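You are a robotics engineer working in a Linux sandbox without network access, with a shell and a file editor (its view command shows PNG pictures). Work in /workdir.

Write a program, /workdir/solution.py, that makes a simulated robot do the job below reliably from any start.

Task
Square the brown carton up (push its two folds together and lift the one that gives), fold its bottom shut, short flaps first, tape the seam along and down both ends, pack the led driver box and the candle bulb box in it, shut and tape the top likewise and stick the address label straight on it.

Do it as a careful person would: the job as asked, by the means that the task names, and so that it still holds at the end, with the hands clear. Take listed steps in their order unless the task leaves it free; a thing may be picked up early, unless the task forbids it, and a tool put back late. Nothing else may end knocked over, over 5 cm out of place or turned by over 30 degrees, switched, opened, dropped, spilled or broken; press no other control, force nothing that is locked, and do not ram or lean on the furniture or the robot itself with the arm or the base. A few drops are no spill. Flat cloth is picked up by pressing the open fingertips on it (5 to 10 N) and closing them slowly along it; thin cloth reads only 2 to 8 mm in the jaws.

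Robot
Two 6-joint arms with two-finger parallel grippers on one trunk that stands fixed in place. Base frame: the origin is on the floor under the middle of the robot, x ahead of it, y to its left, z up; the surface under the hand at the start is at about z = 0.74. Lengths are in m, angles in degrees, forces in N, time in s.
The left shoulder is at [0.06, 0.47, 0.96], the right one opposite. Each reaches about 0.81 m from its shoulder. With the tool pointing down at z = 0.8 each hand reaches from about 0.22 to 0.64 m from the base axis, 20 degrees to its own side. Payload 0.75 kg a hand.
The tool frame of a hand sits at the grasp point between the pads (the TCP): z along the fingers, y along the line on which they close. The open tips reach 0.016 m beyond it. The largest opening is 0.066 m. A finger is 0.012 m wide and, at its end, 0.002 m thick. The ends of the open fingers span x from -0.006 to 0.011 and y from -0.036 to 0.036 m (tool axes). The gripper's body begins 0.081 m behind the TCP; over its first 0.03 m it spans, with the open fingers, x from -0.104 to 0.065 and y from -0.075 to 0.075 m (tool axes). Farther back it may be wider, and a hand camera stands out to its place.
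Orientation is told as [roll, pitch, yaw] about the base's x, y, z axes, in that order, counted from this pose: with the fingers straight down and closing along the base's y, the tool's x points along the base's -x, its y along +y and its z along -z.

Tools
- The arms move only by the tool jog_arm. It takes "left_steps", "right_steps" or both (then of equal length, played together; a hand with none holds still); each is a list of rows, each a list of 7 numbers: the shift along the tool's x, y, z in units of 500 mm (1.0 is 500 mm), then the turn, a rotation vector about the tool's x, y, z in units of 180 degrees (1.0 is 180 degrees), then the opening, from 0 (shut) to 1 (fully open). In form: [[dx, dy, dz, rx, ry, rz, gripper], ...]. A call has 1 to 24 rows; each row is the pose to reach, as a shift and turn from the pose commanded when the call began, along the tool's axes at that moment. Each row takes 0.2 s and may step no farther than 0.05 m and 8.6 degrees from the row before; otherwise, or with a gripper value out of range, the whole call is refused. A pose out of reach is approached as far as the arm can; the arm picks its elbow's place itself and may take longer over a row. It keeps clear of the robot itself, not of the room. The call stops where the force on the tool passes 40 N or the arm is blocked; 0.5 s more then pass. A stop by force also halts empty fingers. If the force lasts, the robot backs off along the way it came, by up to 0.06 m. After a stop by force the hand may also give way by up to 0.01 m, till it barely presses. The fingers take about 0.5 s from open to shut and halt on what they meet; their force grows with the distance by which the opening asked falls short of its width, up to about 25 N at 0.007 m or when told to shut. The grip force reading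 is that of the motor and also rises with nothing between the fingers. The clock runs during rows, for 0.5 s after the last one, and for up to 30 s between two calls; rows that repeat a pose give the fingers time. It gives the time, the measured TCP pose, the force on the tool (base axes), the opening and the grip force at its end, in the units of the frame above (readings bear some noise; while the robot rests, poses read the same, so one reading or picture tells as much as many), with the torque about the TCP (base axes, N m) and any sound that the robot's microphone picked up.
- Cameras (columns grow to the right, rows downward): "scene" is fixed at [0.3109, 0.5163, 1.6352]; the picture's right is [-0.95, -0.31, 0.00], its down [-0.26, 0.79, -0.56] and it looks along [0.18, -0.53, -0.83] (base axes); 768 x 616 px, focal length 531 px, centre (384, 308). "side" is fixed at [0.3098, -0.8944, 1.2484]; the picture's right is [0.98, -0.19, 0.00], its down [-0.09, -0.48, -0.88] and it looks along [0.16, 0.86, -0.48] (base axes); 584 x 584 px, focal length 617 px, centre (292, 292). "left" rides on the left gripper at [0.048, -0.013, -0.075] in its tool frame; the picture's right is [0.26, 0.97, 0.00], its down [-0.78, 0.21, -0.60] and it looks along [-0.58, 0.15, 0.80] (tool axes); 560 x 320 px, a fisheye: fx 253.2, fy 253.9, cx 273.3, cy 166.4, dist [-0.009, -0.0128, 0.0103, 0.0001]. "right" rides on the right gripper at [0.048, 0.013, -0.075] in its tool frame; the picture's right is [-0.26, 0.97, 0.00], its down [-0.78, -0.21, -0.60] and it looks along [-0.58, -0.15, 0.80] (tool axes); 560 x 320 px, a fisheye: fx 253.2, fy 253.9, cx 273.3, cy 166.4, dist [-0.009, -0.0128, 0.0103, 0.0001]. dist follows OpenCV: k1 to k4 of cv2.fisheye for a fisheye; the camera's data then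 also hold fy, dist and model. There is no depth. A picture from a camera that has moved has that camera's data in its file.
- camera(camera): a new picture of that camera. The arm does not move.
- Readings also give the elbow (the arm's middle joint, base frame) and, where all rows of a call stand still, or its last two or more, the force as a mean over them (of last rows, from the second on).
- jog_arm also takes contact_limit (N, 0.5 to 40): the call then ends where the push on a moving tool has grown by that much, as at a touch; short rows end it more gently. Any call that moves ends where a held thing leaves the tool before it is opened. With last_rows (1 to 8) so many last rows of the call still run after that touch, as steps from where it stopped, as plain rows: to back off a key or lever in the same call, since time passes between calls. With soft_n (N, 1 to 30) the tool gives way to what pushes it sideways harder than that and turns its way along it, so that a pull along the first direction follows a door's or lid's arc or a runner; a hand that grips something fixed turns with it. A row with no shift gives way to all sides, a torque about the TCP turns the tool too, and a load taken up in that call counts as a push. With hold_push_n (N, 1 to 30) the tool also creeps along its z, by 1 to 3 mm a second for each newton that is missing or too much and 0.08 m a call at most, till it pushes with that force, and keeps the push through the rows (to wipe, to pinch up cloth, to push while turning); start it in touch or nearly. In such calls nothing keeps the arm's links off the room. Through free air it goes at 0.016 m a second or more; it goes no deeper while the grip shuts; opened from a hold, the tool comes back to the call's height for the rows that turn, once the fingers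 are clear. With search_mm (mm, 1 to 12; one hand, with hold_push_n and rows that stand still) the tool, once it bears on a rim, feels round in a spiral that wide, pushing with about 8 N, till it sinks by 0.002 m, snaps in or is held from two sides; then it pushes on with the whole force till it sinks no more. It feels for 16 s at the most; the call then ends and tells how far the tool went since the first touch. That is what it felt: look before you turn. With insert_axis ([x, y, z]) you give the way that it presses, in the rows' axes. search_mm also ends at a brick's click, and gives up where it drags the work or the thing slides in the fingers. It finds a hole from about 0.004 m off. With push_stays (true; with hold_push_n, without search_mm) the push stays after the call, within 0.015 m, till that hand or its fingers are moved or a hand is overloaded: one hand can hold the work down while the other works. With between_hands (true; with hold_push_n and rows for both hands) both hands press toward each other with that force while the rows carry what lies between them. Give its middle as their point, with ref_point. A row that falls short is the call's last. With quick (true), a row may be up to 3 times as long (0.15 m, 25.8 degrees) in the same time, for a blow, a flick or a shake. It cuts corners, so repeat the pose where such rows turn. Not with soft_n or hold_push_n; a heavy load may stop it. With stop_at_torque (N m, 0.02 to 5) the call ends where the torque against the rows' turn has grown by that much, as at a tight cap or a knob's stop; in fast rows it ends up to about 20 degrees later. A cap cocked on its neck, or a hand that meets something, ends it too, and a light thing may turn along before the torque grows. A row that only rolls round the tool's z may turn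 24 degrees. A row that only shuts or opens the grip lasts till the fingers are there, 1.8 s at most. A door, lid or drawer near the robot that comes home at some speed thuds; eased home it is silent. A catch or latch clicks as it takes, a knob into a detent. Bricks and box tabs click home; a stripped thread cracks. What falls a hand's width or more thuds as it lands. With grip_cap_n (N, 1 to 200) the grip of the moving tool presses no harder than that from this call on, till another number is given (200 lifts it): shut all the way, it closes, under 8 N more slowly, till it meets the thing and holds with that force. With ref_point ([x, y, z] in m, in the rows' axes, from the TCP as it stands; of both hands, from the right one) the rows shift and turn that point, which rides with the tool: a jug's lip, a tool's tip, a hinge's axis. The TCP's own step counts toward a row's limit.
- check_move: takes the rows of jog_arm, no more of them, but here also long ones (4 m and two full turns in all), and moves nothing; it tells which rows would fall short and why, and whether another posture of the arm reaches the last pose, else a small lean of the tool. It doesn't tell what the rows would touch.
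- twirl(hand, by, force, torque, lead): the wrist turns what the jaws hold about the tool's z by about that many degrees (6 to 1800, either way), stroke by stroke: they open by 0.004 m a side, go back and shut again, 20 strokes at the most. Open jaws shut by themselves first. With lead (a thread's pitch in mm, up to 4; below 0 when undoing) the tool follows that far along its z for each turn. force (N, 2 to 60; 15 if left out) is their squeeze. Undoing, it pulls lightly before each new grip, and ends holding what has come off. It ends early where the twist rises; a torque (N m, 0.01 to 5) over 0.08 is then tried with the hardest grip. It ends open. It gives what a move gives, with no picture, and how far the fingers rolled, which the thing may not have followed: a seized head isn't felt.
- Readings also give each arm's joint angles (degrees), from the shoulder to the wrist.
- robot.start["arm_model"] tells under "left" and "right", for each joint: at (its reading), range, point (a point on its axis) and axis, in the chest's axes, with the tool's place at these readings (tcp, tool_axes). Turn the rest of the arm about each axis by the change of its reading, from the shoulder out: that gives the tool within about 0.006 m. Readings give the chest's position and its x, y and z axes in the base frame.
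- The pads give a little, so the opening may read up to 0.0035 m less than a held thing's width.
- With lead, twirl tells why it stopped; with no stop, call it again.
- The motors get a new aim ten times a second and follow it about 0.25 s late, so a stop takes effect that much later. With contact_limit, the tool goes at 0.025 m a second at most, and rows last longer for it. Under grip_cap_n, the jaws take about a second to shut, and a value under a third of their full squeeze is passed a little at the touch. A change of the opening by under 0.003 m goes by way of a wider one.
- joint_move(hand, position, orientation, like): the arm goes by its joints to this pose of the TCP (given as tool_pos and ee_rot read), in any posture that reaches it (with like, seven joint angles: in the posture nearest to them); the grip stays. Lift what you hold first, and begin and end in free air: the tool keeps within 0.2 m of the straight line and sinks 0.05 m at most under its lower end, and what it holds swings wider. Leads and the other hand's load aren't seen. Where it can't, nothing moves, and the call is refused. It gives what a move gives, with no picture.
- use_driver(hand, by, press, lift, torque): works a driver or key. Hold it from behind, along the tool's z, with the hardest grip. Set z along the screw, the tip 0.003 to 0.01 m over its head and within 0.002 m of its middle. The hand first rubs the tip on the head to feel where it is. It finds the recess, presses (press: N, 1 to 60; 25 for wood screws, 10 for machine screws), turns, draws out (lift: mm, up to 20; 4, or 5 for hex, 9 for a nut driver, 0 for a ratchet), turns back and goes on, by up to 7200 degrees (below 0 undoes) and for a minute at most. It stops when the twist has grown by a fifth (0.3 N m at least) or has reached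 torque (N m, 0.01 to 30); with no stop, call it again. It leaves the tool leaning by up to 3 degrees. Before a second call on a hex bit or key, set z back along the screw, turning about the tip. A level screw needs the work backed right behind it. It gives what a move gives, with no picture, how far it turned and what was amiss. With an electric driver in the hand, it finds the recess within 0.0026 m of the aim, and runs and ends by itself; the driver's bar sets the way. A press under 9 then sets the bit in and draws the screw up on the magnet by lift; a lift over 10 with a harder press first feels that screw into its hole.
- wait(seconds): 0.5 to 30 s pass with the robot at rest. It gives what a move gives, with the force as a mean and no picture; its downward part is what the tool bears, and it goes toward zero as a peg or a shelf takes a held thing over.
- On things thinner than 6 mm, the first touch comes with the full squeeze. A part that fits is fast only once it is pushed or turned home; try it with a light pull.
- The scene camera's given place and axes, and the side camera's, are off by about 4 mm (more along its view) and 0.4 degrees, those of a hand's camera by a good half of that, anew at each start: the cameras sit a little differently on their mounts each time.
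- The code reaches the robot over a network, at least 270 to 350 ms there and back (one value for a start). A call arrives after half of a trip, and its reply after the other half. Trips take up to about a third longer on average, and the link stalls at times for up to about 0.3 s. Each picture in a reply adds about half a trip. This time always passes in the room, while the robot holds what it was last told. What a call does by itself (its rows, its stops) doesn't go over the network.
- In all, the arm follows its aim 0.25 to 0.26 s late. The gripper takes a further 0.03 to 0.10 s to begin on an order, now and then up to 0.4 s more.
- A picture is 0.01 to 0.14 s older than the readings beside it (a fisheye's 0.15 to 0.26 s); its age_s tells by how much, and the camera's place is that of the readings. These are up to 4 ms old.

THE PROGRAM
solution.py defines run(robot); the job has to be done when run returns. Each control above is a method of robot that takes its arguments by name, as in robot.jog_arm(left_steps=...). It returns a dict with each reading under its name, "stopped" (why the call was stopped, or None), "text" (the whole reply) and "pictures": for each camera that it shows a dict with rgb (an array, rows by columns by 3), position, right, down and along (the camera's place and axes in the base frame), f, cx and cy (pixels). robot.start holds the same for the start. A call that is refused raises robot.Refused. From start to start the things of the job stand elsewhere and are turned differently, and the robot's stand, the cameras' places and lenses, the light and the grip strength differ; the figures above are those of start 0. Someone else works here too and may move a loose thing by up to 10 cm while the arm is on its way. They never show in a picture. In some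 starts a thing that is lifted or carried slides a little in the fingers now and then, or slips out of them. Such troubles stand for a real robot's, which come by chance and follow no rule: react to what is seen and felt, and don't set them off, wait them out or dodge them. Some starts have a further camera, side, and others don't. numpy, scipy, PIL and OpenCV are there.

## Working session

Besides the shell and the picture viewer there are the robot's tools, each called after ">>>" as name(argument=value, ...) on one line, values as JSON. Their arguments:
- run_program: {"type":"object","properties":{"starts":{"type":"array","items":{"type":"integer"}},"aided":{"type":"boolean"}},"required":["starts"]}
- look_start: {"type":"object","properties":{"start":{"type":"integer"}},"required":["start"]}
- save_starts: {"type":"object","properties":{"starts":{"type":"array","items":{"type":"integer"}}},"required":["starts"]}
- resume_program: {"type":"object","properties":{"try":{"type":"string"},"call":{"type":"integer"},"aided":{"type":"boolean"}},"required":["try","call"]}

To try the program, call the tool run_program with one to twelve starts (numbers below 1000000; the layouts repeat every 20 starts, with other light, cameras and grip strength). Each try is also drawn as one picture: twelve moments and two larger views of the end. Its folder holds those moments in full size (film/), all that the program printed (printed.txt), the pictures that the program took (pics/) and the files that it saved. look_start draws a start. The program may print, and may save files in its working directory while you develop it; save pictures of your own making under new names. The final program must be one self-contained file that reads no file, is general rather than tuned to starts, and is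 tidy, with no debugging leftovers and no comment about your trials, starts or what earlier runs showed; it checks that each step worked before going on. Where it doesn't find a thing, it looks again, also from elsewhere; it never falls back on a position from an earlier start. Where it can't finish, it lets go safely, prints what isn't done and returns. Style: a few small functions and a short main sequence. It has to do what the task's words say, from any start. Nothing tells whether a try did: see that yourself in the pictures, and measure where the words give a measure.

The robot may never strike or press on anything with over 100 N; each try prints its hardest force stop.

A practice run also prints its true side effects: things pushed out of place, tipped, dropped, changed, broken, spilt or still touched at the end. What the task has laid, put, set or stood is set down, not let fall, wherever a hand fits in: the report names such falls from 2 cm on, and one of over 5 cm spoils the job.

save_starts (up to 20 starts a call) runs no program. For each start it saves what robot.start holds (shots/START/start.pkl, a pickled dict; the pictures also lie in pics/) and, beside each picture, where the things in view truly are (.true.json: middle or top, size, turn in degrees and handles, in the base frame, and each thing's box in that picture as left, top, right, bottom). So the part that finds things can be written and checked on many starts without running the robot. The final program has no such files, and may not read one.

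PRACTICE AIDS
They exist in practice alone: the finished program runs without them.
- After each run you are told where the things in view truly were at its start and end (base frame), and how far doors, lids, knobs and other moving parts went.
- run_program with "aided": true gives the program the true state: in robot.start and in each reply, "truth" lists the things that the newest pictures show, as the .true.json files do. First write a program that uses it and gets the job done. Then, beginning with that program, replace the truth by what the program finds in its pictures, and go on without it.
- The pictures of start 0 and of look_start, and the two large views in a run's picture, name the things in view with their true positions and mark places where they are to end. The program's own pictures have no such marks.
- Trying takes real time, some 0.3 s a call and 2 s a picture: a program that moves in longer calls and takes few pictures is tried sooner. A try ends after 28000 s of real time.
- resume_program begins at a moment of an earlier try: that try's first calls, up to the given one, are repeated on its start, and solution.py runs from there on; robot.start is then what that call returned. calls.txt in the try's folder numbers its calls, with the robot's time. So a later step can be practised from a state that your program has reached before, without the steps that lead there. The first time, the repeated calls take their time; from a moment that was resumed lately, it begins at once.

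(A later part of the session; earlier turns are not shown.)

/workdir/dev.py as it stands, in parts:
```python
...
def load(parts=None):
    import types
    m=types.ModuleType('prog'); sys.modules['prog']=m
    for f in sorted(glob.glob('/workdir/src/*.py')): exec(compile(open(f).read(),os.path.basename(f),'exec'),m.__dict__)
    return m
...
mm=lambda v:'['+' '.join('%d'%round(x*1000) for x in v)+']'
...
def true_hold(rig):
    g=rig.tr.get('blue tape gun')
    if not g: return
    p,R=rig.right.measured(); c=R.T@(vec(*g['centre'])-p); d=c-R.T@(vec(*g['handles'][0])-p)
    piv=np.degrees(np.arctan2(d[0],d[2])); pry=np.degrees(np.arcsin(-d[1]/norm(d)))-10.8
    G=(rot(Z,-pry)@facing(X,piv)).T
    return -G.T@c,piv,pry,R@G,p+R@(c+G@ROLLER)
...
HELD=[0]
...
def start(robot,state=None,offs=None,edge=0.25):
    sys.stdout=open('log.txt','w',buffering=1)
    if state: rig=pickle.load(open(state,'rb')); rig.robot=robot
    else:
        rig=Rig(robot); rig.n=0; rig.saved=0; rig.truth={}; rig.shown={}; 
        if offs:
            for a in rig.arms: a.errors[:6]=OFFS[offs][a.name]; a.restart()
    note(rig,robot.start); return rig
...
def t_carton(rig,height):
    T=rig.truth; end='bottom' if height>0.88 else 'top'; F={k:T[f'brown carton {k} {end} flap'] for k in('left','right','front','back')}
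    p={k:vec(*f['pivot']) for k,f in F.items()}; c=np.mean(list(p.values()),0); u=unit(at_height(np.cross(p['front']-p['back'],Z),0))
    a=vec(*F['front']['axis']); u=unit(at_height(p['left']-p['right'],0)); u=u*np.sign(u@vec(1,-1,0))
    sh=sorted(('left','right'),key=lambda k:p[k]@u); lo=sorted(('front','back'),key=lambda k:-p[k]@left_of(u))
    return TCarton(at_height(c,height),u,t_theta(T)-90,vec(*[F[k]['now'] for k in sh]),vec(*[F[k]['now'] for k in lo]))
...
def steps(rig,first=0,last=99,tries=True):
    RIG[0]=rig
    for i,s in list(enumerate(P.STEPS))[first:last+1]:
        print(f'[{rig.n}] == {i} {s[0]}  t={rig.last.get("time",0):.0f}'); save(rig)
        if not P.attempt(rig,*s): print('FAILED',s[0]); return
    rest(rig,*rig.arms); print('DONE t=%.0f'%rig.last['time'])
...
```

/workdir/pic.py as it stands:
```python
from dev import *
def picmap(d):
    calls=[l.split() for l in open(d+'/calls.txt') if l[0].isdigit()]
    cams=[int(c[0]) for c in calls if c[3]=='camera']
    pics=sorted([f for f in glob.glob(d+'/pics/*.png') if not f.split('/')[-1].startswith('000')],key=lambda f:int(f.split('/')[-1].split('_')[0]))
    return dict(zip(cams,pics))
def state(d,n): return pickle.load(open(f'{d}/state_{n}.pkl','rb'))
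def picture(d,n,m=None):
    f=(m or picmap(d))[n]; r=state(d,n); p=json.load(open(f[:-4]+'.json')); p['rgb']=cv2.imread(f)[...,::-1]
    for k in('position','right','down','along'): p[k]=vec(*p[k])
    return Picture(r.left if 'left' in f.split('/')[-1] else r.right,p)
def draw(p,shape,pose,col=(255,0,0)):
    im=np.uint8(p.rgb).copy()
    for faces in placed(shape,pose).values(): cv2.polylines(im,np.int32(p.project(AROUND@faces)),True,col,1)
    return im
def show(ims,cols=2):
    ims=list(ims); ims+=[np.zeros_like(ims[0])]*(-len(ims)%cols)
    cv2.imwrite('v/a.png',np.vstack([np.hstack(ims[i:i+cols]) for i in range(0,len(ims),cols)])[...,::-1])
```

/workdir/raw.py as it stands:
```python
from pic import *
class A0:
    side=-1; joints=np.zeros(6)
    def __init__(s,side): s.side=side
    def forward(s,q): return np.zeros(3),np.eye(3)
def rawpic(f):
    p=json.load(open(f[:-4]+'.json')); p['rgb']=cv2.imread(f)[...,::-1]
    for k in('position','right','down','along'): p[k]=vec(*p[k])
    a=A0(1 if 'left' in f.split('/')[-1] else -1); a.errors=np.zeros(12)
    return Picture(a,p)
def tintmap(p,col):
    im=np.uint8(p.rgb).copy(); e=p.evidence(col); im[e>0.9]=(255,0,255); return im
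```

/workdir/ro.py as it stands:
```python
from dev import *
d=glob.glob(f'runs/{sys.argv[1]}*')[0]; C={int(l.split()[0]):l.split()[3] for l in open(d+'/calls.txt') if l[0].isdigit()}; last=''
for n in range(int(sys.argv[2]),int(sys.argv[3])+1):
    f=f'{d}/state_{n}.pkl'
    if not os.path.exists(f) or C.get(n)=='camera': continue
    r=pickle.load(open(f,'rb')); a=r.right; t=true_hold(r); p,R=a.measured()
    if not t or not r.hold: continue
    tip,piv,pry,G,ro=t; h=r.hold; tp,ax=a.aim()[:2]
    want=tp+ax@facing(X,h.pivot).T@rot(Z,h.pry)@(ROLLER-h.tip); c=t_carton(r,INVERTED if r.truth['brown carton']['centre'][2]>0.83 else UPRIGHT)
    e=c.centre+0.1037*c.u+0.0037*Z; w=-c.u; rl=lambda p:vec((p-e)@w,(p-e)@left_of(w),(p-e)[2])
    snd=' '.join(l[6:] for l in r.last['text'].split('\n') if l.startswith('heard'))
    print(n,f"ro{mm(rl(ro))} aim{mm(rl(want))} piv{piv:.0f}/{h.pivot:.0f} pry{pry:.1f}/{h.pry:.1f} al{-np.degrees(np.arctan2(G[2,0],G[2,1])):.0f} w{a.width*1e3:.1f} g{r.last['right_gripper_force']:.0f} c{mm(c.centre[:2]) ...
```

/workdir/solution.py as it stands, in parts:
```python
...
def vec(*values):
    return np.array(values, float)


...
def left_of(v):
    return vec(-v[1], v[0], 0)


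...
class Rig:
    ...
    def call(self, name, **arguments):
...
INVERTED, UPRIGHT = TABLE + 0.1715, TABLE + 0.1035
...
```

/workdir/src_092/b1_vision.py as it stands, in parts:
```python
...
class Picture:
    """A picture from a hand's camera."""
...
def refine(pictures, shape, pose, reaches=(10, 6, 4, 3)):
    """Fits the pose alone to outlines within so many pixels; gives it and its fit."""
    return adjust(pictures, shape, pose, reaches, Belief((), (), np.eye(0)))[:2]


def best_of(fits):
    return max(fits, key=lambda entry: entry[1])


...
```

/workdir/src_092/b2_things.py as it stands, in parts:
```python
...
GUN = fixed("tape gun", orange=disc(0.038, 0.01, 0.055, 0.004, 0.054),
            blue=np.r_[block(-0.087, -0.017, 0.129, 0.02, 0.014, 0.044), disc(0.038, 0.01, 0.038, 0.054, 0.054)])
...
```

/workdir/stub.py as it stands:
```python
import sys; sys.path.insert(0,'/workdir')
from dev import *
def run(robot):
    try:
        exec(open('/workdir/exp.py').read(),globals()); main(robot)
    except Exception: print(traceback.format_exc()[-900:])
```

```bash
cd /workdir && cat runs/107_start312/log.txt | tail -12 | cut -c1-400; cat > exp.py <<'E'
def main(robot):
    rig=start(robot)
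    for c in ('scene','right'):
        try: rig.call('camera',camera=c)
        except Exception as e: print(e)
    rig.tr=rig.truth
    tip,piv,pry,G,ro=true_hold(rig); c=t_carton(rig,UPRIGHT); e=c.centre-0.1037*c.u+0.0037*Z; w=-c.u
    print('roller',mm(vec((ro-e)@w,(ro-e)@left_of(w),(ro-e)[2])),'piv',piv,'pry',pry,'al',-np.degrees(np.arctan2(G[2,0],G[2,1])),'tip',mm(tip),c)
    print(rig.truth['blue tape gun']); print(robot.start['text'][:900])
E
cp stub.py solution.py
```

```text
right_joint angles: [99.9, 46.3, 0.0, 74.4, -78.6, 84.3, 34.5]
right_elbow: [0.0161, -0.216, 1.124]
right joints allow a turn about the tool's z of: [130.0, -210.0]
chest position: [-0.0004, -0.0, 0.96]
chest axes: [[1.0, 0.0, 0.0004], [0.0, 1.0, 0.0], [-0.0004, 0.0, 1.0]]
brown carton {'name': 'brown carton', 'centre': [0.361, -0.114, 0.792], 'size': [0.2, 0.101, 0.004], 'yaw': 155.0, 'tilt': 90, 'foot_top_z': [0.742, 0.843]}
brown carton back top flap {'name': 'brown carton back top flap', 'centre': [0.401, -0.014, 0.843], 'handles': [[0.389, -0.039, 0.842]], 'moves': 'turns', 'axis': [0.91, -0.42, 0.0], 'pivot': [0.416, 0.018, 0.843], 'now': 90.4, 'shut_open': [90.0, 0.0]}
blue tape gun {'name': 'blue tape gun', 'centre': [0.199, 0.046, 0.934], 'size': [0.307, 0.125, 0.058], 'yaw': -29.0, 'tilt': 88, 'foot_top_z': [0.841, 1.028], 'handles': [[0.116, 0.091, 0.936]]}
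brown carton left top flap {'name': 'brown carton left top flap', 'centre': [0.448, -0.078, 0.839], 'handles': [[0.423, -0.067, 0.839]], 'moves': 'turns', 'axis': [-0.38, -0.93, 0.0], 'pivot': [0.481, -0.091, 0.839], 'now': 90.0, 'shut_open': [90.0, 0.0]}
brown carton right top flap {'name': 'brown carton right top flap', 'centre': [0.329, -0.019, 0.836], 'handles': [[0.354, -0.029, 0.835]], 'moves': 'turns', 'axis': [0.38, 0.93, 0.0], 'pivot': [0.296, -0.005, 0.839], 'now': 94.1, 'shut_open': [90.0, 0.0]}
brown carton front top flap {'name': 'brown carton front top flap', 'centre': [0.376, -0.082, 0.843], 'handles': [[0.388, -0.057, 0.843]], 'moves': 'turns', 'axis': [-0.91, 0.42, 0.0], 'pivot': [0.361, -0.114, 0.843], 'now': 90.2, 'shut_open': [90.0, 0.0]}
roller [-19 8 9] piv 37.398532372674296 pry 0.6563815597781435 al 12.01703328498144 tip [-27 -15 -14] TCarton(centre=array([ 0.3885, -0.048 ,  0.8435]), u=array([ 0.9068, -0.4215,  0.    ]), skew=-2.799999999999997, shorts=array([94.1, 90. ]), longs=array([90.4, 90.2]))
```

>>> resume_program(try="106_start312", call=500, aided=true)

```text
start 312: the program ran to its end; ended at 1285 s after 2 calls; force stops 0; side effects: order back top is still touched; order gun is still touched; picture: runs/108_start312/film.png
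truly, at the start (base frame, m): brown carton middle [0.481, 0.231, 0.742], turned 110.0 degrees; led driver box middle [0.354, -0.21, 0.76], turned 61.0 degrees; brown carton inside top [0.523, 0.247, 0.813], turned 110.0 degrees; candle bulb box middle [0.464, -0.198, 0.76], turned -86.0 degrees; address label middle [0.663, -0.159, 0.815], turned -88.0 degrees; brown carton left top flap middle [0.414, 0.174, 0.748], turned to 0.0 degrees (shut 90.0, open 0.0); brown carton front top flap middle [0.4, 0.201, 0.742], turned to 0.0 degrees (shut 90.0, open 0.0); brown carton left wall middle [0.492, 0.203, 0.748], turned to 2.0 degrees (shut 90.0, open 0.0); brown carton back top flap middle [0.352, 0.332, 0.751], turned to 0.0 degrees (shut 90.0, open 0.0); brown carton right top flap middle [0.345, 0.362, 0.744], turned to -0.0 degrees (shut 90.0, open 0.0); brown carton back wall middle [0.432, 0.362, 0.751], turned to 178.0 degrees (shut 90.0, open 0.0); brown carton left bottom flap middle [0.569, 0.232, 0.748], turned to 0.0 degrees (shut 90.0, open 0.0); brown carton front bottom flap middle [0.562, 0.261, 0.742], turned to 0.0 degrees (shut 90.0, open 0.0); brown carton right wall middle [0.422, 0.391, 0.744], turned to 2.0 degrees (shut 90.0, open 0.0); brown carton back bottom flap middle [0.513, 0.392, 0.751], turned to 0.0 degrees (shut 90.0, open 0.0); brown carton right bottom flap middle [0.499, 0.419, 0.744], turned to -0.0 degrees (shut 90.0, open 0.0)
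truly, at the end (base frame, m): brown carton middle [0.361, -0.114, 0.792], turned 155.0 degrees; led driver box middle [0.394, -0.092, 0.767], turned 155.0 degrees; brown carton inside top [0.391, -0.05, 0.748], turned 155.0 degrees; candle bulb box middle [0.427, -0.029, 0.767], turned -25.0 degrees; address label middle [0.663, -0.159, 0.815], turned -88.0 degrees; brown carton back top flap middle [0.401, -0.014, 0.843], turned to 90.4 degrees (shut 90.0, open 0.0); brown carton back wall middle [0.416, 0.018, 0.792], turned to 92.8 degrees (shut 90.0, open 0.0); blue tape gun middle [0.39, -0.053, 1.002], turned -28.0 degrees; brown carton left top flap middle [0.448, -0.078, 0.839], turned to 90.1 degrees (shut 90.0, open 0.0); brown carton right top flap middle [0.329, -0.019, 0.836], turned to 94.1 degrees (shut 90.0, open 0.0); brown carton front top flap middle [0.376, -0.082, 0.843], turned to 90.3 degrees (shut 90.0, open 0.0); brown carton back bottom flap middle [0.401, -0.014, 0.742], turned to 90.1 degrees (shut 90.0, open 0.0); brown carton left wall middle [0.481, -0.091, 0.792], turned to 87.2 degrees (shut 90.0, open 0.0); brown carton right wall middle [0.296, -0.005, 0.792], turned to 87.2 degrees (shut 90.0, open 0.0); brown carton left bottom flap middle [0.448, -0.078, 0.745], turned to 89.9 degrees (shut 90.0, open 0.0); brown carton right bottom flap middle [0.329, -0.019, 0.745], turned to 89.8 degrees (shut 90.0, open 0.0)
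truly, parts that move: brown carton left top flap turns from 90 (shut) to 0 (open) degrees: 0 at the start, 0 to 97.8 on the way, 90.1 at the end; brown carton front top flap turns from 90 (shut) to 0 (open) degrees: 0 at the start, -67.4 to 90.4 on the way, 90.3 at the end; brown carton left wall turns from 90 (shut) to 0 (open) degrees: 2 at the start, 2 to 135 on the way, 87.2 at the end; brown carton back top flap turns from 90 (shut) to 0 (open) degrees: 0 at the start, -69.2 to 90.5 on the way, 90.4 at the end; brown carton right top flap turns from 90 (shut) to 0 (open) degrees: -0 at the start, -0 to 172 on the way, 94.1 at the end; brown carton back wall turns from 90 (shut) to 0 (open) degrees: 178 at the start, 45 to 178 on the way, 92.8 at the end; brown carton left bottom flap turns from 90 (shut) to 0 (open) degrees: 0 at the start, 0 to 172 on the way, 89.9 at the end; brown carton front bottom flap turns from 90 (shut) to 0 (open) degrees: 0 at the start, -4.6 to 91 on the way, 90.1 at the end
```

```bash
cd /workdir && cat runs/108_start312/log.txt | cut -c1-400; python3 ro.py 105_start111 0 999 | tail -45
```

```text
roller [-143 8 10] piv 37.616884328654066 pry 1.5516867047455616 al 56.60045286053412 tip [-35 -11 -12] TCarton(centre=array([ 0.3885, -0.048 ,  0.8435]), u=array([ 0.9068, -0.4215,  0.    ]), skew=-2.799999999999997, shorts=array([94.1, 90.1]), longs=array([90.4, 90.3]))
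{'name': 'blue tape gun', 'centre': [0.39, -0.053, 1.002], 'size': [0.307, 0.125, 0.058], 'yaw': -28.0, 'tilt': 89, 'foot_top_z': [0.839, 1.165], 'handles': [[0.331, -0.023, 1.07]]}
taken
464 ro[-21 -5 29] aim[-22 -1 30] piv39/40 pry-0.4/0.0 al69 w21.7 g33 c[351 -29]-21 L[90 90]
466 ro[-21 -5 -39] aim[-19 -1 -41] piv39/41 pry0.0/0.0 al76 w21.7 g32 c[351 -29]-21 L[90 90]
467 ro[-13 3 -44] aim[-10 -1 -41] piv39/41 pry2.7/2.0 al75 w22.0 g33 c[351 -29]-21 L[90 90] rip
468 ro[-11 3 -44] aim[-10 -1 -42] piv40/41 pry2.4/2.0 al76 w22.1 g33 c[351 -29]-21 L[90 90]
469 ro[-11 -2 -26] aim[-10 -1 -26] piv40/41 pry2.9/2.5 al76 w22.2 g33 c[351 -29]-21 L[90 90] rip
470 ro[-11 -2 -7] aim[-10 -1 -6] piv40/41 pry3.1/3.0 al76 w22.2 g33 c[351 -29]-21 L[90 90] rip
471 ro[-4 -5 6] aim[-11 -1 8] piv39/41 pry0.6/1.5 al76 w21.8 g33 c[351 -29]-21 L[90 90]
472 ro[16 -7 19] aim[13 -1 22] piv39/41 pry-0.5/0.0 al61 w21.7 g34 c[351 -29]-21 L[90 90]
473 ro[19 -3 10] aim[13 -1 14] piv40/41 pry0.1/1.5 al60 w21.7 g32 c[351 -29]-21 L[90 90] rip
474 ro[20 -1 10] aim[17 -1 13] piv40/41 pry0.5/1.5 al58 w21.7 g32 c[351 -29]-21 L[90 90]
475 ro[53 -2 9] aim[53 -2 13] piv40/41 pry2.4/3.0 al55 w22.0 g33 c[351 -29]-21 L[90 90] rip
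476 ro[54 -1 9] aim[45 -2 16] piv40/41 pry2.3/5.5 al55 w22.0 g33 c[351 -29]-21 L[90 90]
478 ro[53 -2 9] aim[45 -2 16] piv40/41 pry2.7/5.5 al54 w22.0 g34 c[351 -29]-21 L[90 90]
479 ro[55 -1 9] aim[45 -2 16] piv40/41 pry2.3/5.5 al55 w22.0 g33 c[351 -29]-21 L[90 90]
481 ro[109 -1 10] aim[103 -3 12] piv40/39 pry3.1/5.5 al53 w22.0 g33 c[351 -29]-21 L[90 90] rip
482 ro[162 -3 9] aim[153 -4 12] piv40/39 pry2.3/5.0 al50 w22.0 g33 c[351 -29]-21 L[90 90] rip
483 ro[192 -3 10] aim[186 -4 12] piv39/39 pry2.7/4.5 al47 w22.0 g33 c[351 -29]-21 L[90 90] rip
484 ro[202 -2 10] aim[196 -4 14] piv40/39 pry1.3/2.5 al44 w21.8 g33 c[351 -29]-21 L[90 90]
485 ro[232 -3 16] aim[230 -5 16] piv40/39 pry-0.6/0.0 al33 w21.7 g33 c[351 -29]-21 L[90 90]
486 ro[229 -1 -13] aim[232 -5 -18] piv40/39 pry-0.0/-1.8 al25 w21.7 g33 c[351 -29]-21 L[90 90]
487 ro[220 -1 -16] aim[222 -5 -18] piv40/39 pry-2.7/-3.5 al25 w22.0 g33 c[351 -29]-21 L[90 90] rip
488 ro[221 3 -14] aim[222 -5 -11] piv40/39 pry-3.3/-3.0 al27 w22.1 g33 c[351 -29]-21 L[90 90]
489 ro[223 3 -27] aim[223 -5 -27] piv40/39 pry-4.2/-3.0 al27 w22.1 g33 c[351 -29]-21 L[90 90] rip
490 ro[222 0 -42] aim[223 -5 -44] piv40/39 pry-3.9/-3.5 al27 w22.2 g33 c[351 -29]-21 L[90 90]
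491 ro[222 -2 -43] aim[223 -5 -42] piv39/39 pry-4.3/-4.0 al40 w22.4 g34 c[351 -29]-21 L[90 90] rip
492 ro[221 0 -42] aim[223 -5 -42] piv40/39 pry-4.0/-4.0 al44 w22.4 g33 c[351 -29]-21 L[90 90]
493 ro[223 -1 -43] aim[223 -5 -42] piv39/39 pry-4.7/-4.0 al49 w22.4 g33 c[351 -29]-21 L[90 90] snap
494 ro[238 -2 38] aim[240 -5 40] piv39/39 pry-4.1/-4.0 al54 w22.4 g33 c[351 -29]-21 L[90 90]
495 ro[239 -2 138] aim[240 -5 138] piv40/39 pry-4.1/-4.0 al55 w22.4 g33 c[352 -29]-21 L[90 90]
496 ro[236 82 136] aim[239 81 138] piv39/39 pry-3.5/-4.0 al54 w22.4 g33 c[352 -29]-21 L[90 90]
497 ro[237 83 135] aim[239 80 138] piv40/39 pry-4.1/-4.0 al54 w22.4 g33 c[351 -29]-21 L[90 90]
498 ro[236 85 135] aim[239 80 138] piv40/39 pry-4.0/-4.0 al54 w22.4 g33 c[351 -29]-21 L[90 90]
500 ro[-387 265 126] aim[-384 266 128] piv39/39 pry-3.2/-4.0 al93 w22.2 g33 c[351 -29]-21 L[90 90]
501 ro[-476 214 -61] aim[-472 218 -62] piv39/39 pry-3.7/-4.0 al94 w22.2 g33 c[351 -29]-21 L[90 90]
502 ro[-481 203 -78] aim[-472 218 -148] piv62/39 pry0.5/-4.0 al11 w21.7 g32 c[351 -29]-21 L[90 90]
503 ro[-481 203 -78] aim[-472 218 -148] piv62/39 pry-0.0/-4.0 al11 w52.6 g0 c[351 -29]-21 L[90 90]
504 ro[-481 203 -78] aim[-446 229 -85] piv62/39 pry0.1/-4.0 al-169 w52.6 g0 c[351 -29]-21 L[90 90]
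505 ro[-481 203 -78] aim[-446 229 35] piv62/39 pry-0.7/-4.0 al11 w52.6 g0 c[351 -29]-21 L[90 90]
513 ro[-399 76 -77] aim[-6 -43 207] piv-148/39 pry-87.1/-4.0 al-169 w65.7 g0 c[351 -29]-21 L[90 90]
535 ro[-128 689 -78] aim[-110 386 149] piv47/39 pry-49.3/-4.0 al-169 w65.7 g0 c[350 123]22 L[90 90]
537 ro[-143 606 -3] aim[-56 254 55] piv-17/39 pry-33.9/-4.0 al-169 w29.6 g0 c[350 123]22 L[90 90]
538 ro[-143 607 -3] aim[-56 254 -45] piv-17/39 pry-33.8/-4.0 al-169 w29.6 g0 c[350 123]22 L[90 90]
539 ro[-143 606 -3] aim[-90 251 -45] piv-17/39 pry-34.0/-4.0 al-169 w29.6 g0 c[350 123]22 L[90 90]
540 ro[-143 607 -3] aim[-90 251 -45] piv-17/39 pry-32.6/-4.0 al-169 w0.3 g33 c[350 123]22 L[90 90]
541 ro[-143 608 -3] aim[-61 253 94] piv-17/39 pry-30.4/-4.0 al-169 w0.1 g33 c[350 123]22 L[90 90]
```

```bash
cd /workdir && cat src/b1_vision.py | sed -n 1,140p; grep -n "GUN\b\|def gun_parts" -A0 src/b2_things.py; grep -n "def gun_parts" -A25 src/b2_things.py
```

```text
# ---------------------------------------------------------------- pictures

TABLE_COLOUR = vec(144, 175, 182)
# By hue, saturation and brightness; that is 1 only where the picture is burnt out, which shifts the hue.
COLOURS = {
    "table": lambda h, s, v: (h > 160) & (h < 204) & (s > 0.09) & (s < 0.45) & (v > 0.15),
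    "card": lambda h, s, v: (h > 10) & (h < 62) & (s > 0.1) & (v > 0.12) & ((h < 42) | (s < 0.33)),
    "lit card": lambda h, s, v: (h > 10) & (h < 62) & (s > 0.08) & (v > 0.42) & ((h < 42) | (s < 0.33)),
    "orange": lambda h, s, v: (h > 12) & np.where(v < 1, (h < 45) & (s > 0.5), (h < 58) & (s > 0.42)) & (v > 0.15),
    "yellow": lambda h, s, v: (h > 42 - 3 * (s > 0.55)) & (h < 75) & (s > np.where(v > 0.75, 0.17, 0.3)) & (v > 0.25),
    "blue": lambda h, s, v: (h > np.where((v < 1) | (s < 0.3), 204, 190)) & (h < 238) & (v > 0.22)
                            & (s > np.where(v > 0.8, 0.17, 0.36)),
    "white": lambda h, s, v: (s < np.where((h > 120) & (h < 204), 0.08, 0.17)) & (v > 0.74),
    "paper": lambda h, s, v: (s < np.where(v < 1, 0.17, 0.05)) & (v > 0.74),
    "grey": lambda h, s, v: (h > 204) & (h < 320) & (s < 0.36) & (v < 0.7),
}
GLOSSY = "yellow", "blue"
# What the open fingers hide in the left hand's picture, in pixels; the right hand's is its mirror image.
FINGERS = np.array([[(209, 88), (0, 92), (0, 320), (132, 320)], [(347, 126), (560, 212), (560, 320), (372, 320)]])
# Spreads points evenly round a face with four corners.
AROUND = np.array([np.interp(np.arange(0, 4, 0.1), range(5), np.r_[row, row[0]]) for row in np.eye(4)]).T
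GRID = np.moveaxis(np.mgrid[0.15:0.9:0.01, -0.7:0.6:0.01, :1], 0, 3)[:, :, 0]


def true_colours(raw):
    """Takes the colour cast and the exposure out of a picture, with the table as the measure.

    Gives the picture, its hue, saturation and brightness, and where it is so bright that card would show white.
    """
    r, g, b = np.moveaxis(raw, 2, 0)
    table = raw[(r < 0.93 * g) & (b > 0.86 * g) & (b < 1.16 * g) & (g > 70) & (g < 250)]
    gain = TABLE_COLOUR / np.median(table, 0) if len(table) > 2000 else np.ones(3)
    rgb = np.float32(np.minimum(raw * gain / gain.min(), 255))
    h, s, v = np.moveaxis(cv2.cvtColor(rgb / 255, cv2.COLOR_RGB2HSV), 2, 0)
    v = np.where(v > 0.99, 1, np.minimum(v * gain.min(), 0.99))
    return rgb, (h, s, v), (r > 250) & (s < 0.12) & (gain[1] < 0.87)


class Picture:
    """A picture from a hand's camera."""

    def __init__(self, arm, data):
        self.arm, self.joints = arm, arm.joints
        self.focal, self.middle, self.dist = vec(data["f"], data["fy"]), vec(data["cx"], data["cy"]), data["dist"]
        tip, axes = arm.forward(arm.joints)
        self.mount = axes.T @ (data["position"] - tip), axes.T @ np.c_[data["right"], data["down"], data["along"]]
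        self.rgb, self.hsv, self.burnt = true_colours(cv2.GaussianBlur(np.float32(data["rgb"]), (0, 0), 0.8))
        self.free = np.ones(self.rgb.shape[:2], np.float32)
        cv2.fillPoly(self.free, np.int32((FINGERS - (280, 0)) * (arm.side, 1) + (280, 0)), 0)
        self.maps = {}

    def project(self, points):
        errors = self.arm.errors
        tip, axes = self.arm.forward(self.joints + errors[:6])
        seen = (points - tip - axes @ (self.mount[0] + errors[6:9] / 1000)) @ (axes @ rot(errors[9:]) @ self.mount[1])
        off = np.linalg.norm(seen[..., :2], axis=-1, keepdims=True) + 1e-9
        angle = np.arctan2(off, seen[..., 2:])
        stretch = np.polyval([*self.dist[::-1], 1], np.minimum(angle ** 2, 2))
        return self.middle - 0.5 + self.focal * seen[..., :2] / off * angle * stretch

    def evidence(self, colour):
        """A map that is 1 on the colour, -1 on the bare table, and in between where it may be hidden."""
        if colour not in self.maps:
            kinds = [COLOURS[name](*self.hsv) for name in (colour, "white", "table", "grey")]
            kinds[0] |= self.burnt & ("card" in colour)
            glare = 0.6 if colour in GLOSSY else 0
            self.maps[colour] = np.float32(np.select(kinds, [1, glare, -1, -0.4]) * self.free)
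        return self.maps[colour]

    def cover(self, faces, rim=0):
        """A map that is 1 where the faces would show and -1 in a rim round them."""
        mask = np.zeros_like(self.free)
        outlines = np.int32(4 * self.project(AROUND[::2] @ faces))
        if rim:
            cv2.polylines(mask, outlines, True, -1, 2 * rim, shift=2)
        for outline in outlines:
            cv2.fillPoly(mask, [outline], 1, shift=2)
        return mask

    def outline(self, colour, faces, reach):
        """Looks for the faces' outline: which of their points lie on it, and its place and normal there."""
        pixels = self.project(AROUND @ faces)
        step = (np.roll(pixels, -1, 1) - pixels).reshape(-1, 2)
        length = np.linalg.norm(step, axis=1)
        pixels, normal = pixels.reshape(-1, 2), step[:, ::-1] * (1, -1) / (length[:, None] + 1e-9)
        mask = cv2.morphologyEx(self.cover(faces), cv2.MORPH_CLOSE, np.ones((7, 7), np.uint8))
        outward = np.round(sample(mask, pixels - 2.5 * normal) - sample(mask, pixels + 2.5 * normal))
        stride = np.ceil(4 / (length + 0.1))
        nth = np.arange(len(pixels)) % 10
        index = np.flatnonzero((outward != 0) & (nth > 0) & (nth % stride == stride // 2))
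        normal = normal[index] * outward[index, None]
        offsets = np.arange(-reach - 3, reach + 3.1, 0.5)
        lines = pixels[index, None] + offsets[:, None] * normal[:, None]
        change = np.linalg.norm([gaussian_filter1d(sample(self.rgb[..., c], lines), 1.2, order=1) for c in range(3)],
                                axis=0)[:, 6:-6]
        evidence, free = sample(self.evidence(colour), lines), sample(self.free, lines) > 0.99
        fall = np.maximum(evidence[:, :-12] - evidence[:, 12:], 0) * free[:, :-12] * free[:, 12:]
        best = np.argmax(change * fall * (1 - 0.5 * (offsets[6:-6] / reach) ** 2), axis=1)
        peak = change ** 2 * (np.abs(np.arange(change.shape[1]) - best[:, None]) <= 3)
        place = peak @ offsets[6:-6] / (peak.sum(1) + 1e-9)
        visible = free[:, len(offsets) // 2]
        place[(change * fall)[np.arange(len(index)), best] < 2.5] = np.nan
        return index[visible], (pixels[index] + place[:, None] * normal)[visible], normal[visible]


def sample(image, pixels):
    return map_coordinates(image, [pixels[..., 1], pixels[..., 0]], order=1)


# ---------------------------------------------------------------- fitting shapes to pictures

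def on_table(pose):
    """The origin and the axes of a shape from its x and y in mm and its yaw."""
    return vec(*pose[:2] / 1000, TABLE), rot(Z, pose[2])


# A pose is three numbers that place reads, and the shape's own angles, which are expected within spread
# of the values given. parts takes those and gives {colour: faces}. A search begins at each of the starts.
Shape = namedtuple("Shape", "name parts angles spread starts place",
                   defaults=((), (), np.arange(0, 360, 24)[:, None], on_table))


def placed(shape, pose):
    origin, axes = shape.place(pose)
    return {colour: origin + faces @ axes.T for colour, faces in shape.parts(*pose[3:]).items()}


def match(pictures, shape, pose):
    """How well the shape covers its colours, with the table round it."""
    return sum(np.vdot(picture.cover(faces, 4), picture.evidence(colour))
               for colour, faces in placed(shape, pose).items() for picture in pictures)


def coloured(pictures, shape, pose):
    """Whether the shape shows its colours: 1 if it does, less if they are scant."""
    seen = np.concatenate([picture.evidence(colour)[picture.cover(faces) * picture.free > 0]
                           for colour, faces in placed(shape, pose).items() for picture in pictures])
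    return np.clip(min(5 * np.sum(seen == 1), 1.8 * np.sum(seen)) / max(len(seen), 300), 0, 1)
75:GUN = fixed("tape gun", orange=disc(0.038, 0.01, 0.055, 0.004, 0.054),
```

```bash
cd /workdir && sed -n 140,260p src/b1_vision.py; sed -n 60,90p src/b2_things.py; cat runs/106_start312/pics/$(python3 -c "
from pic import *
print(picmap('runs/106_start312')[500].split('/')[-1][:-4])").json; ls runs/*/held_*.pkl | wc -l; ls runs/*/held_*.pkl | cut -d/ -f2 | uniq -c; ls *.py
```

```text
    return np.clip(min(5 * np.sum(seen == 1), 1.8 * np.sum(seen)) / max(len(seen), 300), 0, 1)


def climb(pictures, shape, pose, sizes):
    """Shifts the pose in steps of those sizes for as long as it matches better."""
    best = match(pictures, shape, pose)
    steps = block_diag(2 * rot(Z, pose[2])[:2, :2].T, np.diag([1, *np.ones(len(shape.angles)) * 0.6]))[:4]
    start = pose
    for size, step in product(sizes, (*steps, *-steps)):
        while np.abs(pose + size * step - start)[2:].max() < 25:
            score = match(pictures, shape, pose + size * step)
            if score <= best:
                break
            best, pose = score, pose + size * step
    return best, pose


def search(pictures, shape):
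    """The likeliest rough poses of the shape, wherever it is on the table."""
    colour, faces = next(iter(shape.parts(*shape.angles).items()))
    grid = GRID + (TABLE + faces[..., 2].mean()) * Z
    votes = sum(sample(picture.evidence(colour), picture.project(grid)) ** 3 for picture in pictures)
    size = 60 * faces[..., :2].reshape(-1, 2).std(0).mean()
    votes = gaussian_filter(votes, size) - 0.7 * gaussian_filter(votes, 2.5 * size)
    peaks = votes == maximum_filter(votes, 7)
    for spot in grid[peaks][np.argsort(-votes[peaks])[:3]]:
        found = []
        for start in shape.starts:
            shift = spot - placed(shape, vec(0, 0, *start))[colour].mean((0, 1))
            found.append(climb(pictures, shape, vec(*1000 * shift[:2], *start), (10, 6)))
        for _, pose in sorted(found, key=lambda entry: -entry[0])[:4]:
            yield climb(pictures, shape, pose, (6, 3, 3, 1.5))[1]


def adjust(pictures, shape, pose, reaches, belief):
    """Fits the pose and the arms' errors to outlines; gives the pose, its fit from 0 to 1, and the new belief."""
    def misses(values):
        for arm, errors in zip(belief.arms, values[len(pose):].reshape(-1, 12)):
            arm.errors = errors
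        parts = placed(shape, values[:len(pose)])
        return np.concatenate([np.sum((picture.project((AROUND @ parts[colour]).reshape(-1, 3)[index]) - found)
                                      * normal, axis=1) for picture, colour, index, found, normal in outlines])

    values = np.concatenate([pose, *[arm.errors for arm in belief.arms]])
    expected = np.concatenate([pose[:3], shape.angles, belief.errors])
    stiffness = np.linalg.inv(block_diag(np.diag(vec(30, 30, 15, *shape.spread) ** 2), belief.covariance))
    for reach in reaches:
        outlines = [(picture, colour, *picture.outline(colour, faces, reach))
                    for colour, faces in placed(shape, values[:len(pose)]).items() for picture in pictures]
        miss = misses(values)
        seen = ~np.isnan(miss)
        slopes = np.array([(misses(values + 0.01 * e) - miss)[seen] / 0.01 for e in np.eye(len(values))]).T
        step = np.zeros(len(values))
        for _ in range(8):
            weights = 0.15 / (1 + ((miss[seen] + slopes @ step) / (0.3 * reach)) ** 2)
            covariance = np.linalg.inv(slopes.T * weights @ slopes + stiffness)
            step = covariance @ (stiffness @ (expected - values) - slopes.T * weights @ miss[seen])
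        values = values + step
    miss, n = misses(values), len(pose)
    fit = np.sum(np.abs(miss) < 2) / max(len(miss), 25) * coloured(pictures, shape, values[:n])
    return values[:n], fit, Belief(belief.arms, values[n:], covariance[n:, n:])


def refine(pictures, shape, pose, reaches=(10, 6, 4, 3)):
    """Fits the pose alone to outlines within so many pixels; gives it and its fit."""
    return adjust(pictures, shape, pose, reaches, Belief((), (), np.eye(0)))[:2]


def best_of(fits):
    return max(fits, key=lambda entry: entry[1])


def recognise(pictures, shape):
    """The pose of the shape in the pictures, and how well it fits there."""
    fits = [refine(pictures, shape, pose) for pose in search(pictures, shape)]
    return max(fits, key=lambda fit: fit[1] ** 2 * match(pictures, shape, fit[0]))
def carton_shape(height, shorts, longs):
    """The standing carton, its short and its long flaps folded in by about so much."""
    angles = 0, shorts, shorts, longs, longs
    return Shape("carton", partial(carton_parts, height), angles, (4, 10, 10, 15, 15),
                 [(yaw, *angles) for yaw in range(-115, 46, 20)])


def fixed(name, **parts):
    return Shape(name, lambda: parts)


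FLAT = Shape("carton", flat_parts)
TUBE = Shape("carton", tube_parts, (60,), (40,), list(product((-105, -90, -75), (5, 30, 55, 80, 105))))
BOXES = [fixed("led driver box", blue=block(0, 0, 0.135, 0.05, 0, 0.04)),
         fixed("candle bulb box", yellow=block(0, 0, 0.135, 0.05, 0, 0.04))]
GUN = fixed("tape gun", orange=disc(0.038, 0.01, 0.055, 0.004, 0.054),
            blue=np.r_[block(-0.087, -0.017, 0.129, 0.02, 0.014, 0.044), disc(0.038, 0.01, 0.038, 0.054, 0.054)])
LABEL = fixed("address label", white=block(0, 0, 0.076, 0.114, 0.075, 0.075)[4:],
              grey=block(0, 0.026, 0.12, 0.118, 0, 0.075))
STUCK_LABEL = fixed("address label", paper=block(0, 0, 0.114, 0.076, 0.107, 0.107)[4:])
{"position": [0.2998, -0.0993, 1.0567], "right": [-0.7374, 0.5563, -0.383], "down": [-0.1757, 0.3896, 0.9041], "along": [0.6521, 0.734, -0.1896], "f": 253.2, "cx": 273.3, "cy": 166.4, "fy": 253.9, "dist": [-0.009, -0.0128, 0.0103, 0.0001], "model": "fisheye", "age_s": 0.228}133
     19 075_start10
      4 080_start0
      4 080_start10
      6 080_start14
     37 081_start10
      9 082_start0
      9 082_start10
      9 082_start15
      6 083_start10
     10 085_start0
      5 085_start15
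      5 085_start3
     10 085_start7
an1.py
an10.py
an11.py
an12.py
an13.py
an14.py
an15.py
an16.py
an2.py
an20.py
an21.py
an2g.py
an3.py
an30.py
an31.py
an4.py
an40.py
an41.py
an42.py
an43.py
an44.py
an5.py
an6.py
an7.py
an8.py
an9.py
cal1.py
cal2.py
crop.py
crop3d.py
data.py
dev.py
dry.py
ed.py
ends.py
exp.py
expo.py
js.py
lib.py
mont.py
old_b_stub.py
old_d_tape.py
pic.py
pv.py
rank.py
raw.py
rec.py
rec2.py
ro.py
rp.py
sh.py
solution.py
solution_090.py
solution_092.py
stub.py
sv.py
t.py
t1.py
t2.py
t288.py
t3.py
t312.py
t4.py
t5.py
t6.py
t7.py
t8.py
t9.py
tab.py
tp.py
tp2.py
vis.py
vt.py
vv.py
```

```bash
cd /workdir && cat > hold312.py <<'E'
from raw import *
d0='runs/105_start111'; M=picture(d0,480).mount if 480 in picmap(d0) else None
class Fake:
    side=-1; joints=np.zeros(6); errors=np.zeros(12)
    def __init__(s,p):
        s.axes=np.c_[p['right'],p['down'],p['along']]@M[1].T; s.tip=p['position']-s.axes@M[0]
    def forward(s,q): return s.tip,s.axes
    def measured(s): return s.tip,s.axes
def held_pic(f):
    p=json.load(open(f[:-4]+'.json')); p['rgb']=cv2.imread(f)[...,::-1]
    for k in('position','right','down','along'): p[k]=vec(*p[k])
    a=Fake(p); return a,Picture(a,p)
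def est(f,tip,piv,show_all=False):
    arm,pic=held_pic(f)
    shape = GUN._replace(parts=lambda *angles: GUN.parts(), angles=(0, 0), spread=(4, 3), place=partial(in_hand, arm))
    starts = [vec(tip[0], tip[1] + up, piv + more, 0, 0) for up, more in ((0, -9), (0, 0), (0, 9), (18, 0), (18, -15))]
    fits=[P.refine([pic], shape, s, (24, 16, 10, 6, 4)) for s in starts]
    if show_all:
        for p,ft in fits: print('    ',p.round(1),'%.2f'%ft)
    pose,fit=best_of(fits); return pose,fit,draw(pic,shape,pose)
if __name__=='__main__':
    d='runs/'+sys.argv[1]; m=picmap(d); tip,piv=(-45,-15),38; ims=[]
    for n in map(int,sys.argv[2:]):
        pose,fit,im=est(m[n],tip,piv,True); print(n,pose.round(1),'%.2f'%fit); ims.append(im)
        if fit>0.45: tip,piv=pose[:2],pose[2]
    show(ims)
E
python3 hold312.py 106_start312 482 485 500
```

```text
Traceback (most recent call last):
  File "/workdir/hold312.py", line 24, in <module>
    pose,fit,im=est(m[n],tip,piv,True); print(n,pose.round(1),'%.2f'%fit); ims.append(im)
                ~~~^^^^^^^^^^^^^^^^^^^
  File "/workdir/hold312.py", line 14, in est
    arm,pic=held_pic(f)
            ~~~~~~~~^^^
  File "/workdir/hold312.py", line 12, in held_pic
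    a=Fake(p); return a,Picture(a,p)
  File "/workdir/hold312.py", line 6, in __init__
    s.axes=np.c_[p['right'],p['down'],p['along']]@M[1].T; s.tip=p['position']-s.axes@M[0]
                                                  ~^^^
TypeError: 'NoneType' object is not subscriptable
```

View /workdir/v/a.png

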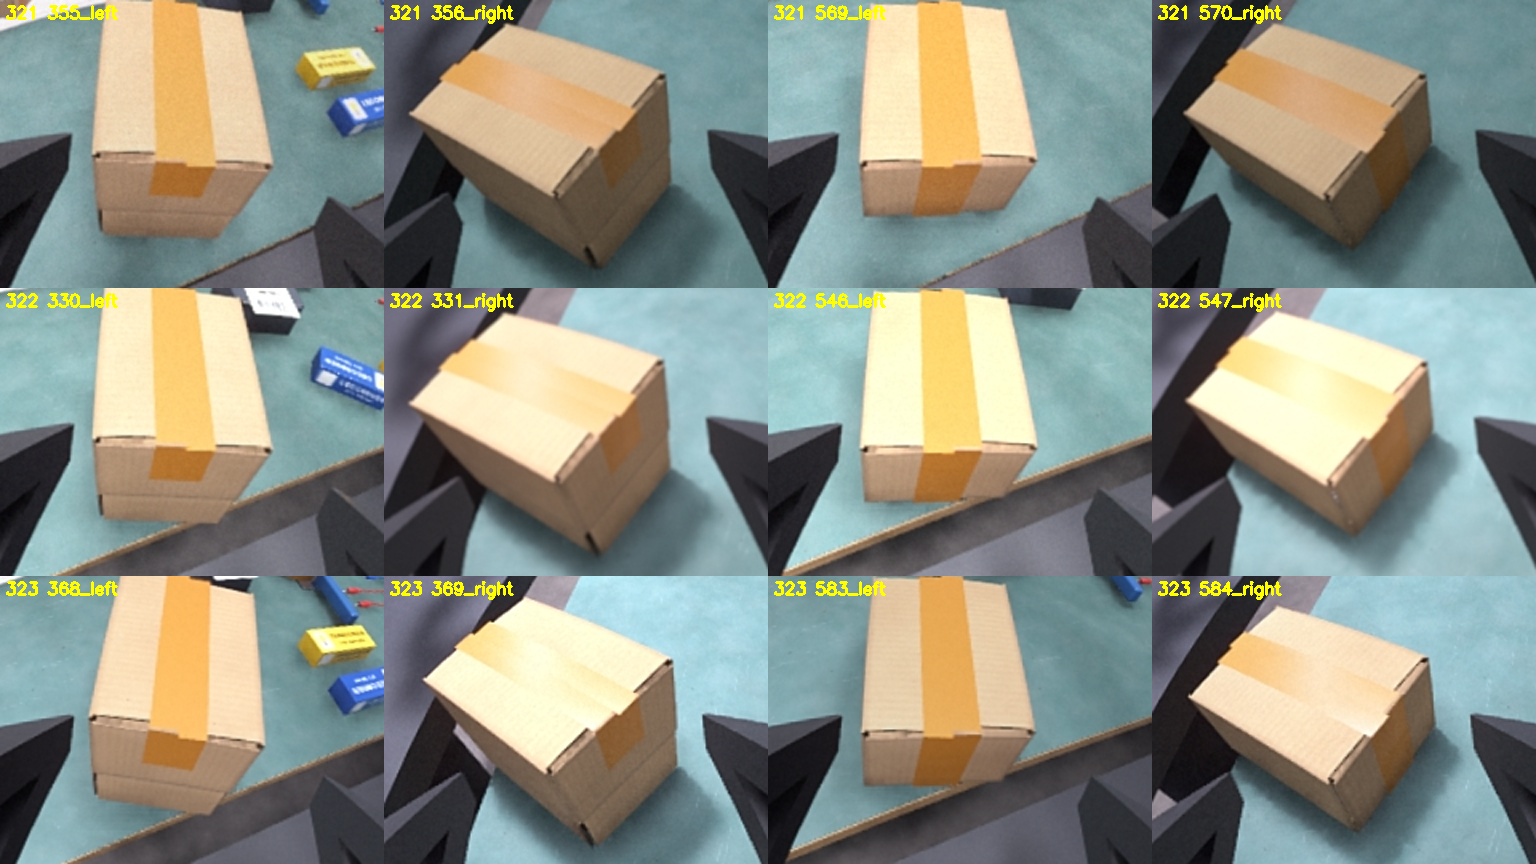

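```bash
cd /workdir && python3 - <<'E'
from raw import *
for d in glob.glob('runs/105*')+glob.glob('runs/096*'):
    m=picmap(d); print(d,len(m),[(k,v.split('/')[-1]) for k,v in m.items()][-3:])
E
sed -i "s#^d0=.*#d0=glob.glob('runs/096*')[0]; M=picture(d0,[k for k,v in picmap(d0).items() if 'right' in v][3]).mount#" hold312.py; python3 hold312.py 106_start312 482 485 500
```

```text
runs/105_start111 74 [(303, '597_right.png'), (315, '631_left.png'), (316, '632_right.png')]
runs/096_start209 127 [(577, '635_right.png'), (614, '673_left.png'), (615, '674_right.png')]
runs/096_start111 122 [(546, '606_right.png'), (579, '640_left.png'), (580, '641_right.png')]
runs/096_start226 123 [(551, '609_right.png'), (588, '648_left.png'), (589, '649_right.png')]
runs/096_start102 114 [(509, '567_right.png'), (546, '605_left.png'), (547, '606_right.png')]
runs/096_start218 114 [(521, '577_right.png'), (558, '615_left.png'), (559, '616_right.png')]
runs/096_start110 122 [(575, '635_right.png'), (612, '673_left.png'), (613, '674_right.png')]
runs/096_start230 118 [(536, '594_right.png'), (573, '633_left.png'), (574, '634_right.png')]
runs/096_start263 116 [(512, '571_right.png'), (549, '609_left.png'), (550, '610_right.png')]
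runs/096_start104 119 [(537, '595_right.png'), (575, '634_left.png'), (576, '635_right.png')]
runs/096_start109 124 [(571, '631_right.png'), (608, '670_left.png'), (609, '671_right.png')]
runs/096_start288 120 [(519, '578_right.png'), (552, '612_left.png'), (553, '613_right.png')]
runs/096_start235 115 [(511, '568_right.png'), (549, '608_left.png'), (550, '609_right.png')]
     [-44.9 -16.   39.    1.9   1.7] 0.62
     [-44.9 -16.   39.2   1.8   1.5] 0.62
     [-44.9 -16.   39.2   1.7   1.5] 0.63
     [-52.4  -9.8  30.9   1.1  -4.2] 0.24
     [-49.5  -4.8  29.9  -2.1  -8. ] 0.16
482 [-44.9 -16.   39.2   1.7   1.5] 0.63
     [-44.9 -15.8  38.9   1.9   2.4] 0.58
     [-44.8 -15.9  38.8   2.    2.5] 0.58
     [-45.  -15.8  39.1   1.8   2.3] 0.57
     [-45.3 -15.6  39.8   1.4   1.5] 0.53
     [-48.6  -0.1  28.5  -2.1  -5.8] 0.08
485 [-44.9 -15.8  38.9   1.9   2.4] 0.58
     [-46.3 -15.3  39.9   2.6   1.7] 0.53
     [-46.  -15.6  39.6   2.6   1.9] 0.50
     [-46.2 -15.4  40.    2.3   1.4] 0.49
     [-55.1  -9.   30.1   1.8  -3.8] 0.15
     [-51.9  -3.6  28.8  -1.5  -8.2] 0.08
500 [-46.3 -15.3  39.9   2.6   1.7] 0.53
```

```bash
cd /workdir && cat > exp.py <<'E'
def main(robot):
    rig=start(robot); HELD[0]=('hold',); steps(rig,0,15)
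E
cp stub.py solution.py
```

```text
(no output)
```

>>> run_program(starts=[312], aided=true)

```text
start 312: the program ran to its end; ended at 1442 s after 564 calls; force stops 1, the hardest at 40 N; side effects: none; picture: runs/109_start312/film.png
truly, at the start (base frame, m): brown carton middle [0.481, 0.231, 0.742], turned 110.0 degrees; led driver box middle [0.354, -0.21, 0.76], turned 61.0 degrees; brown carton inside top [0.523, 0.247, 0.813], turned 110.0 degrees; candle bulb box middle [0.464, -0.198, 0.76], turned -86.0 degrees; address label middle [0.663, -0.159, 0.815], turned -88.0 degrees; brown carton left top flap middle [0.414, 0.174, 0.748], turned to 0.0 degrees (shut 90.0, open 0.0); brown carton front top flap middle [0.4, 0.201, 0.742], turned to 0.0 degrees (shut 90.0, open 0.0); brown carton left wall middle [0.492, 0.203, 0.748], turned to 2.0 degrees (shut 90.0, open 0.0); brown carton back top flap middle [0.352, 0.332, 0.751], turned to 0.0 degrees (shut 90.0, open 0.0); brown carton right top flap middle [0.345, 0.362, 0.744], turned to -0.0 degrees (shut 90.0, open 0.0); brown carton back wall middle [0.432, 0.362, 0.751], turned to 178.0 degrees (shut 90.0, open 0.0); brown carton left bottom flap middle [0.569, 0.232, 0.748], turned to 0.0 degrees (shut 90.0, open 0.0); brown carton front bottom flap middle [0.562, 0.261, 0.742], turned to 0.0 degrees (shut 90.0, open 0.0); brown carton right wall middle [0.422, 0.391, 0.744], turned to 2.0 degrees (shut 90.0, open 0.0); brown carton back bottom flap middle [0.513, 0.392, 0.751], turned to 0.0 degrees (shut 90.0, open 0.0); brown carton right bottom flap middle [0.499, 0.419, 0.744], turned to -0.0 degrees (shut 90.0, open 0.0)
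truly, at the end (base frame, m): brown carton middle [0.362, -0.115, 0.792], turned 155.0 degrees; led driver box middle [0.395, -0.093, 0.767], turned 155.0 degrees; brown carton inside top [0.393, -0.05, 0.748], turned 155.0 degrees; candle bulb box middle [0.429, -0.032, 0.767], turned -25.0 degrees; address label middle [0.663, -0.159, 0.815], turned -88.0 degrees; red banana plug middle [0.569, -0.511, 0.746], turned 0.0 degrees; brown carton front top flap middle [0.377, -0.083, 0.843], turned to 90.2 degrees (shut 90.0, open 0.0); red banana plug middle [0.611, -0.511, 0.746], turned 0.0 degrees
truly, parts that move: brown carton left top flap turns from 90 (shut) to 0 (open) degrees: 0 at the start, 0 to 97.4 on the way, 90 at the end; brown carton front top flap turns from 90 (shut) to 0 (open) degrees: 0 at the start, -71.6 to 90.4 on the way, 90.2 at the end; brown carton left wall turns from 90 (shut) to 0 (open) degrees: 2 at the start, 2 to 135 on the way, 87.2 at the end; brown carton back top flap turns from 90 (shut) to 0 (open) degrees: 0 at the start, -71.4 to 90.5 on the way, 90.3 at the end; brown carton right top flap turns from 90 (shut) to 0 (open) degrees: -0 at the start, -0 to 172 on the way, 94.2 at the end; brown carton back wall turns from 90 (shut) to 0 (open) degrees: 178 at the start, 45 to 178 on the way, 92.8 at the end; brown carton left bottom flap turns from 90 (shut) to 0 (open) degrees: 0 at the start, 0 to 172 on the way, 89.9 at the end; brown carton front bottom flap turns from 90 (shut) to 0 (open) degrees: 0 at the start, -0.7 to 91 on the way, 90.1 at the end
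```

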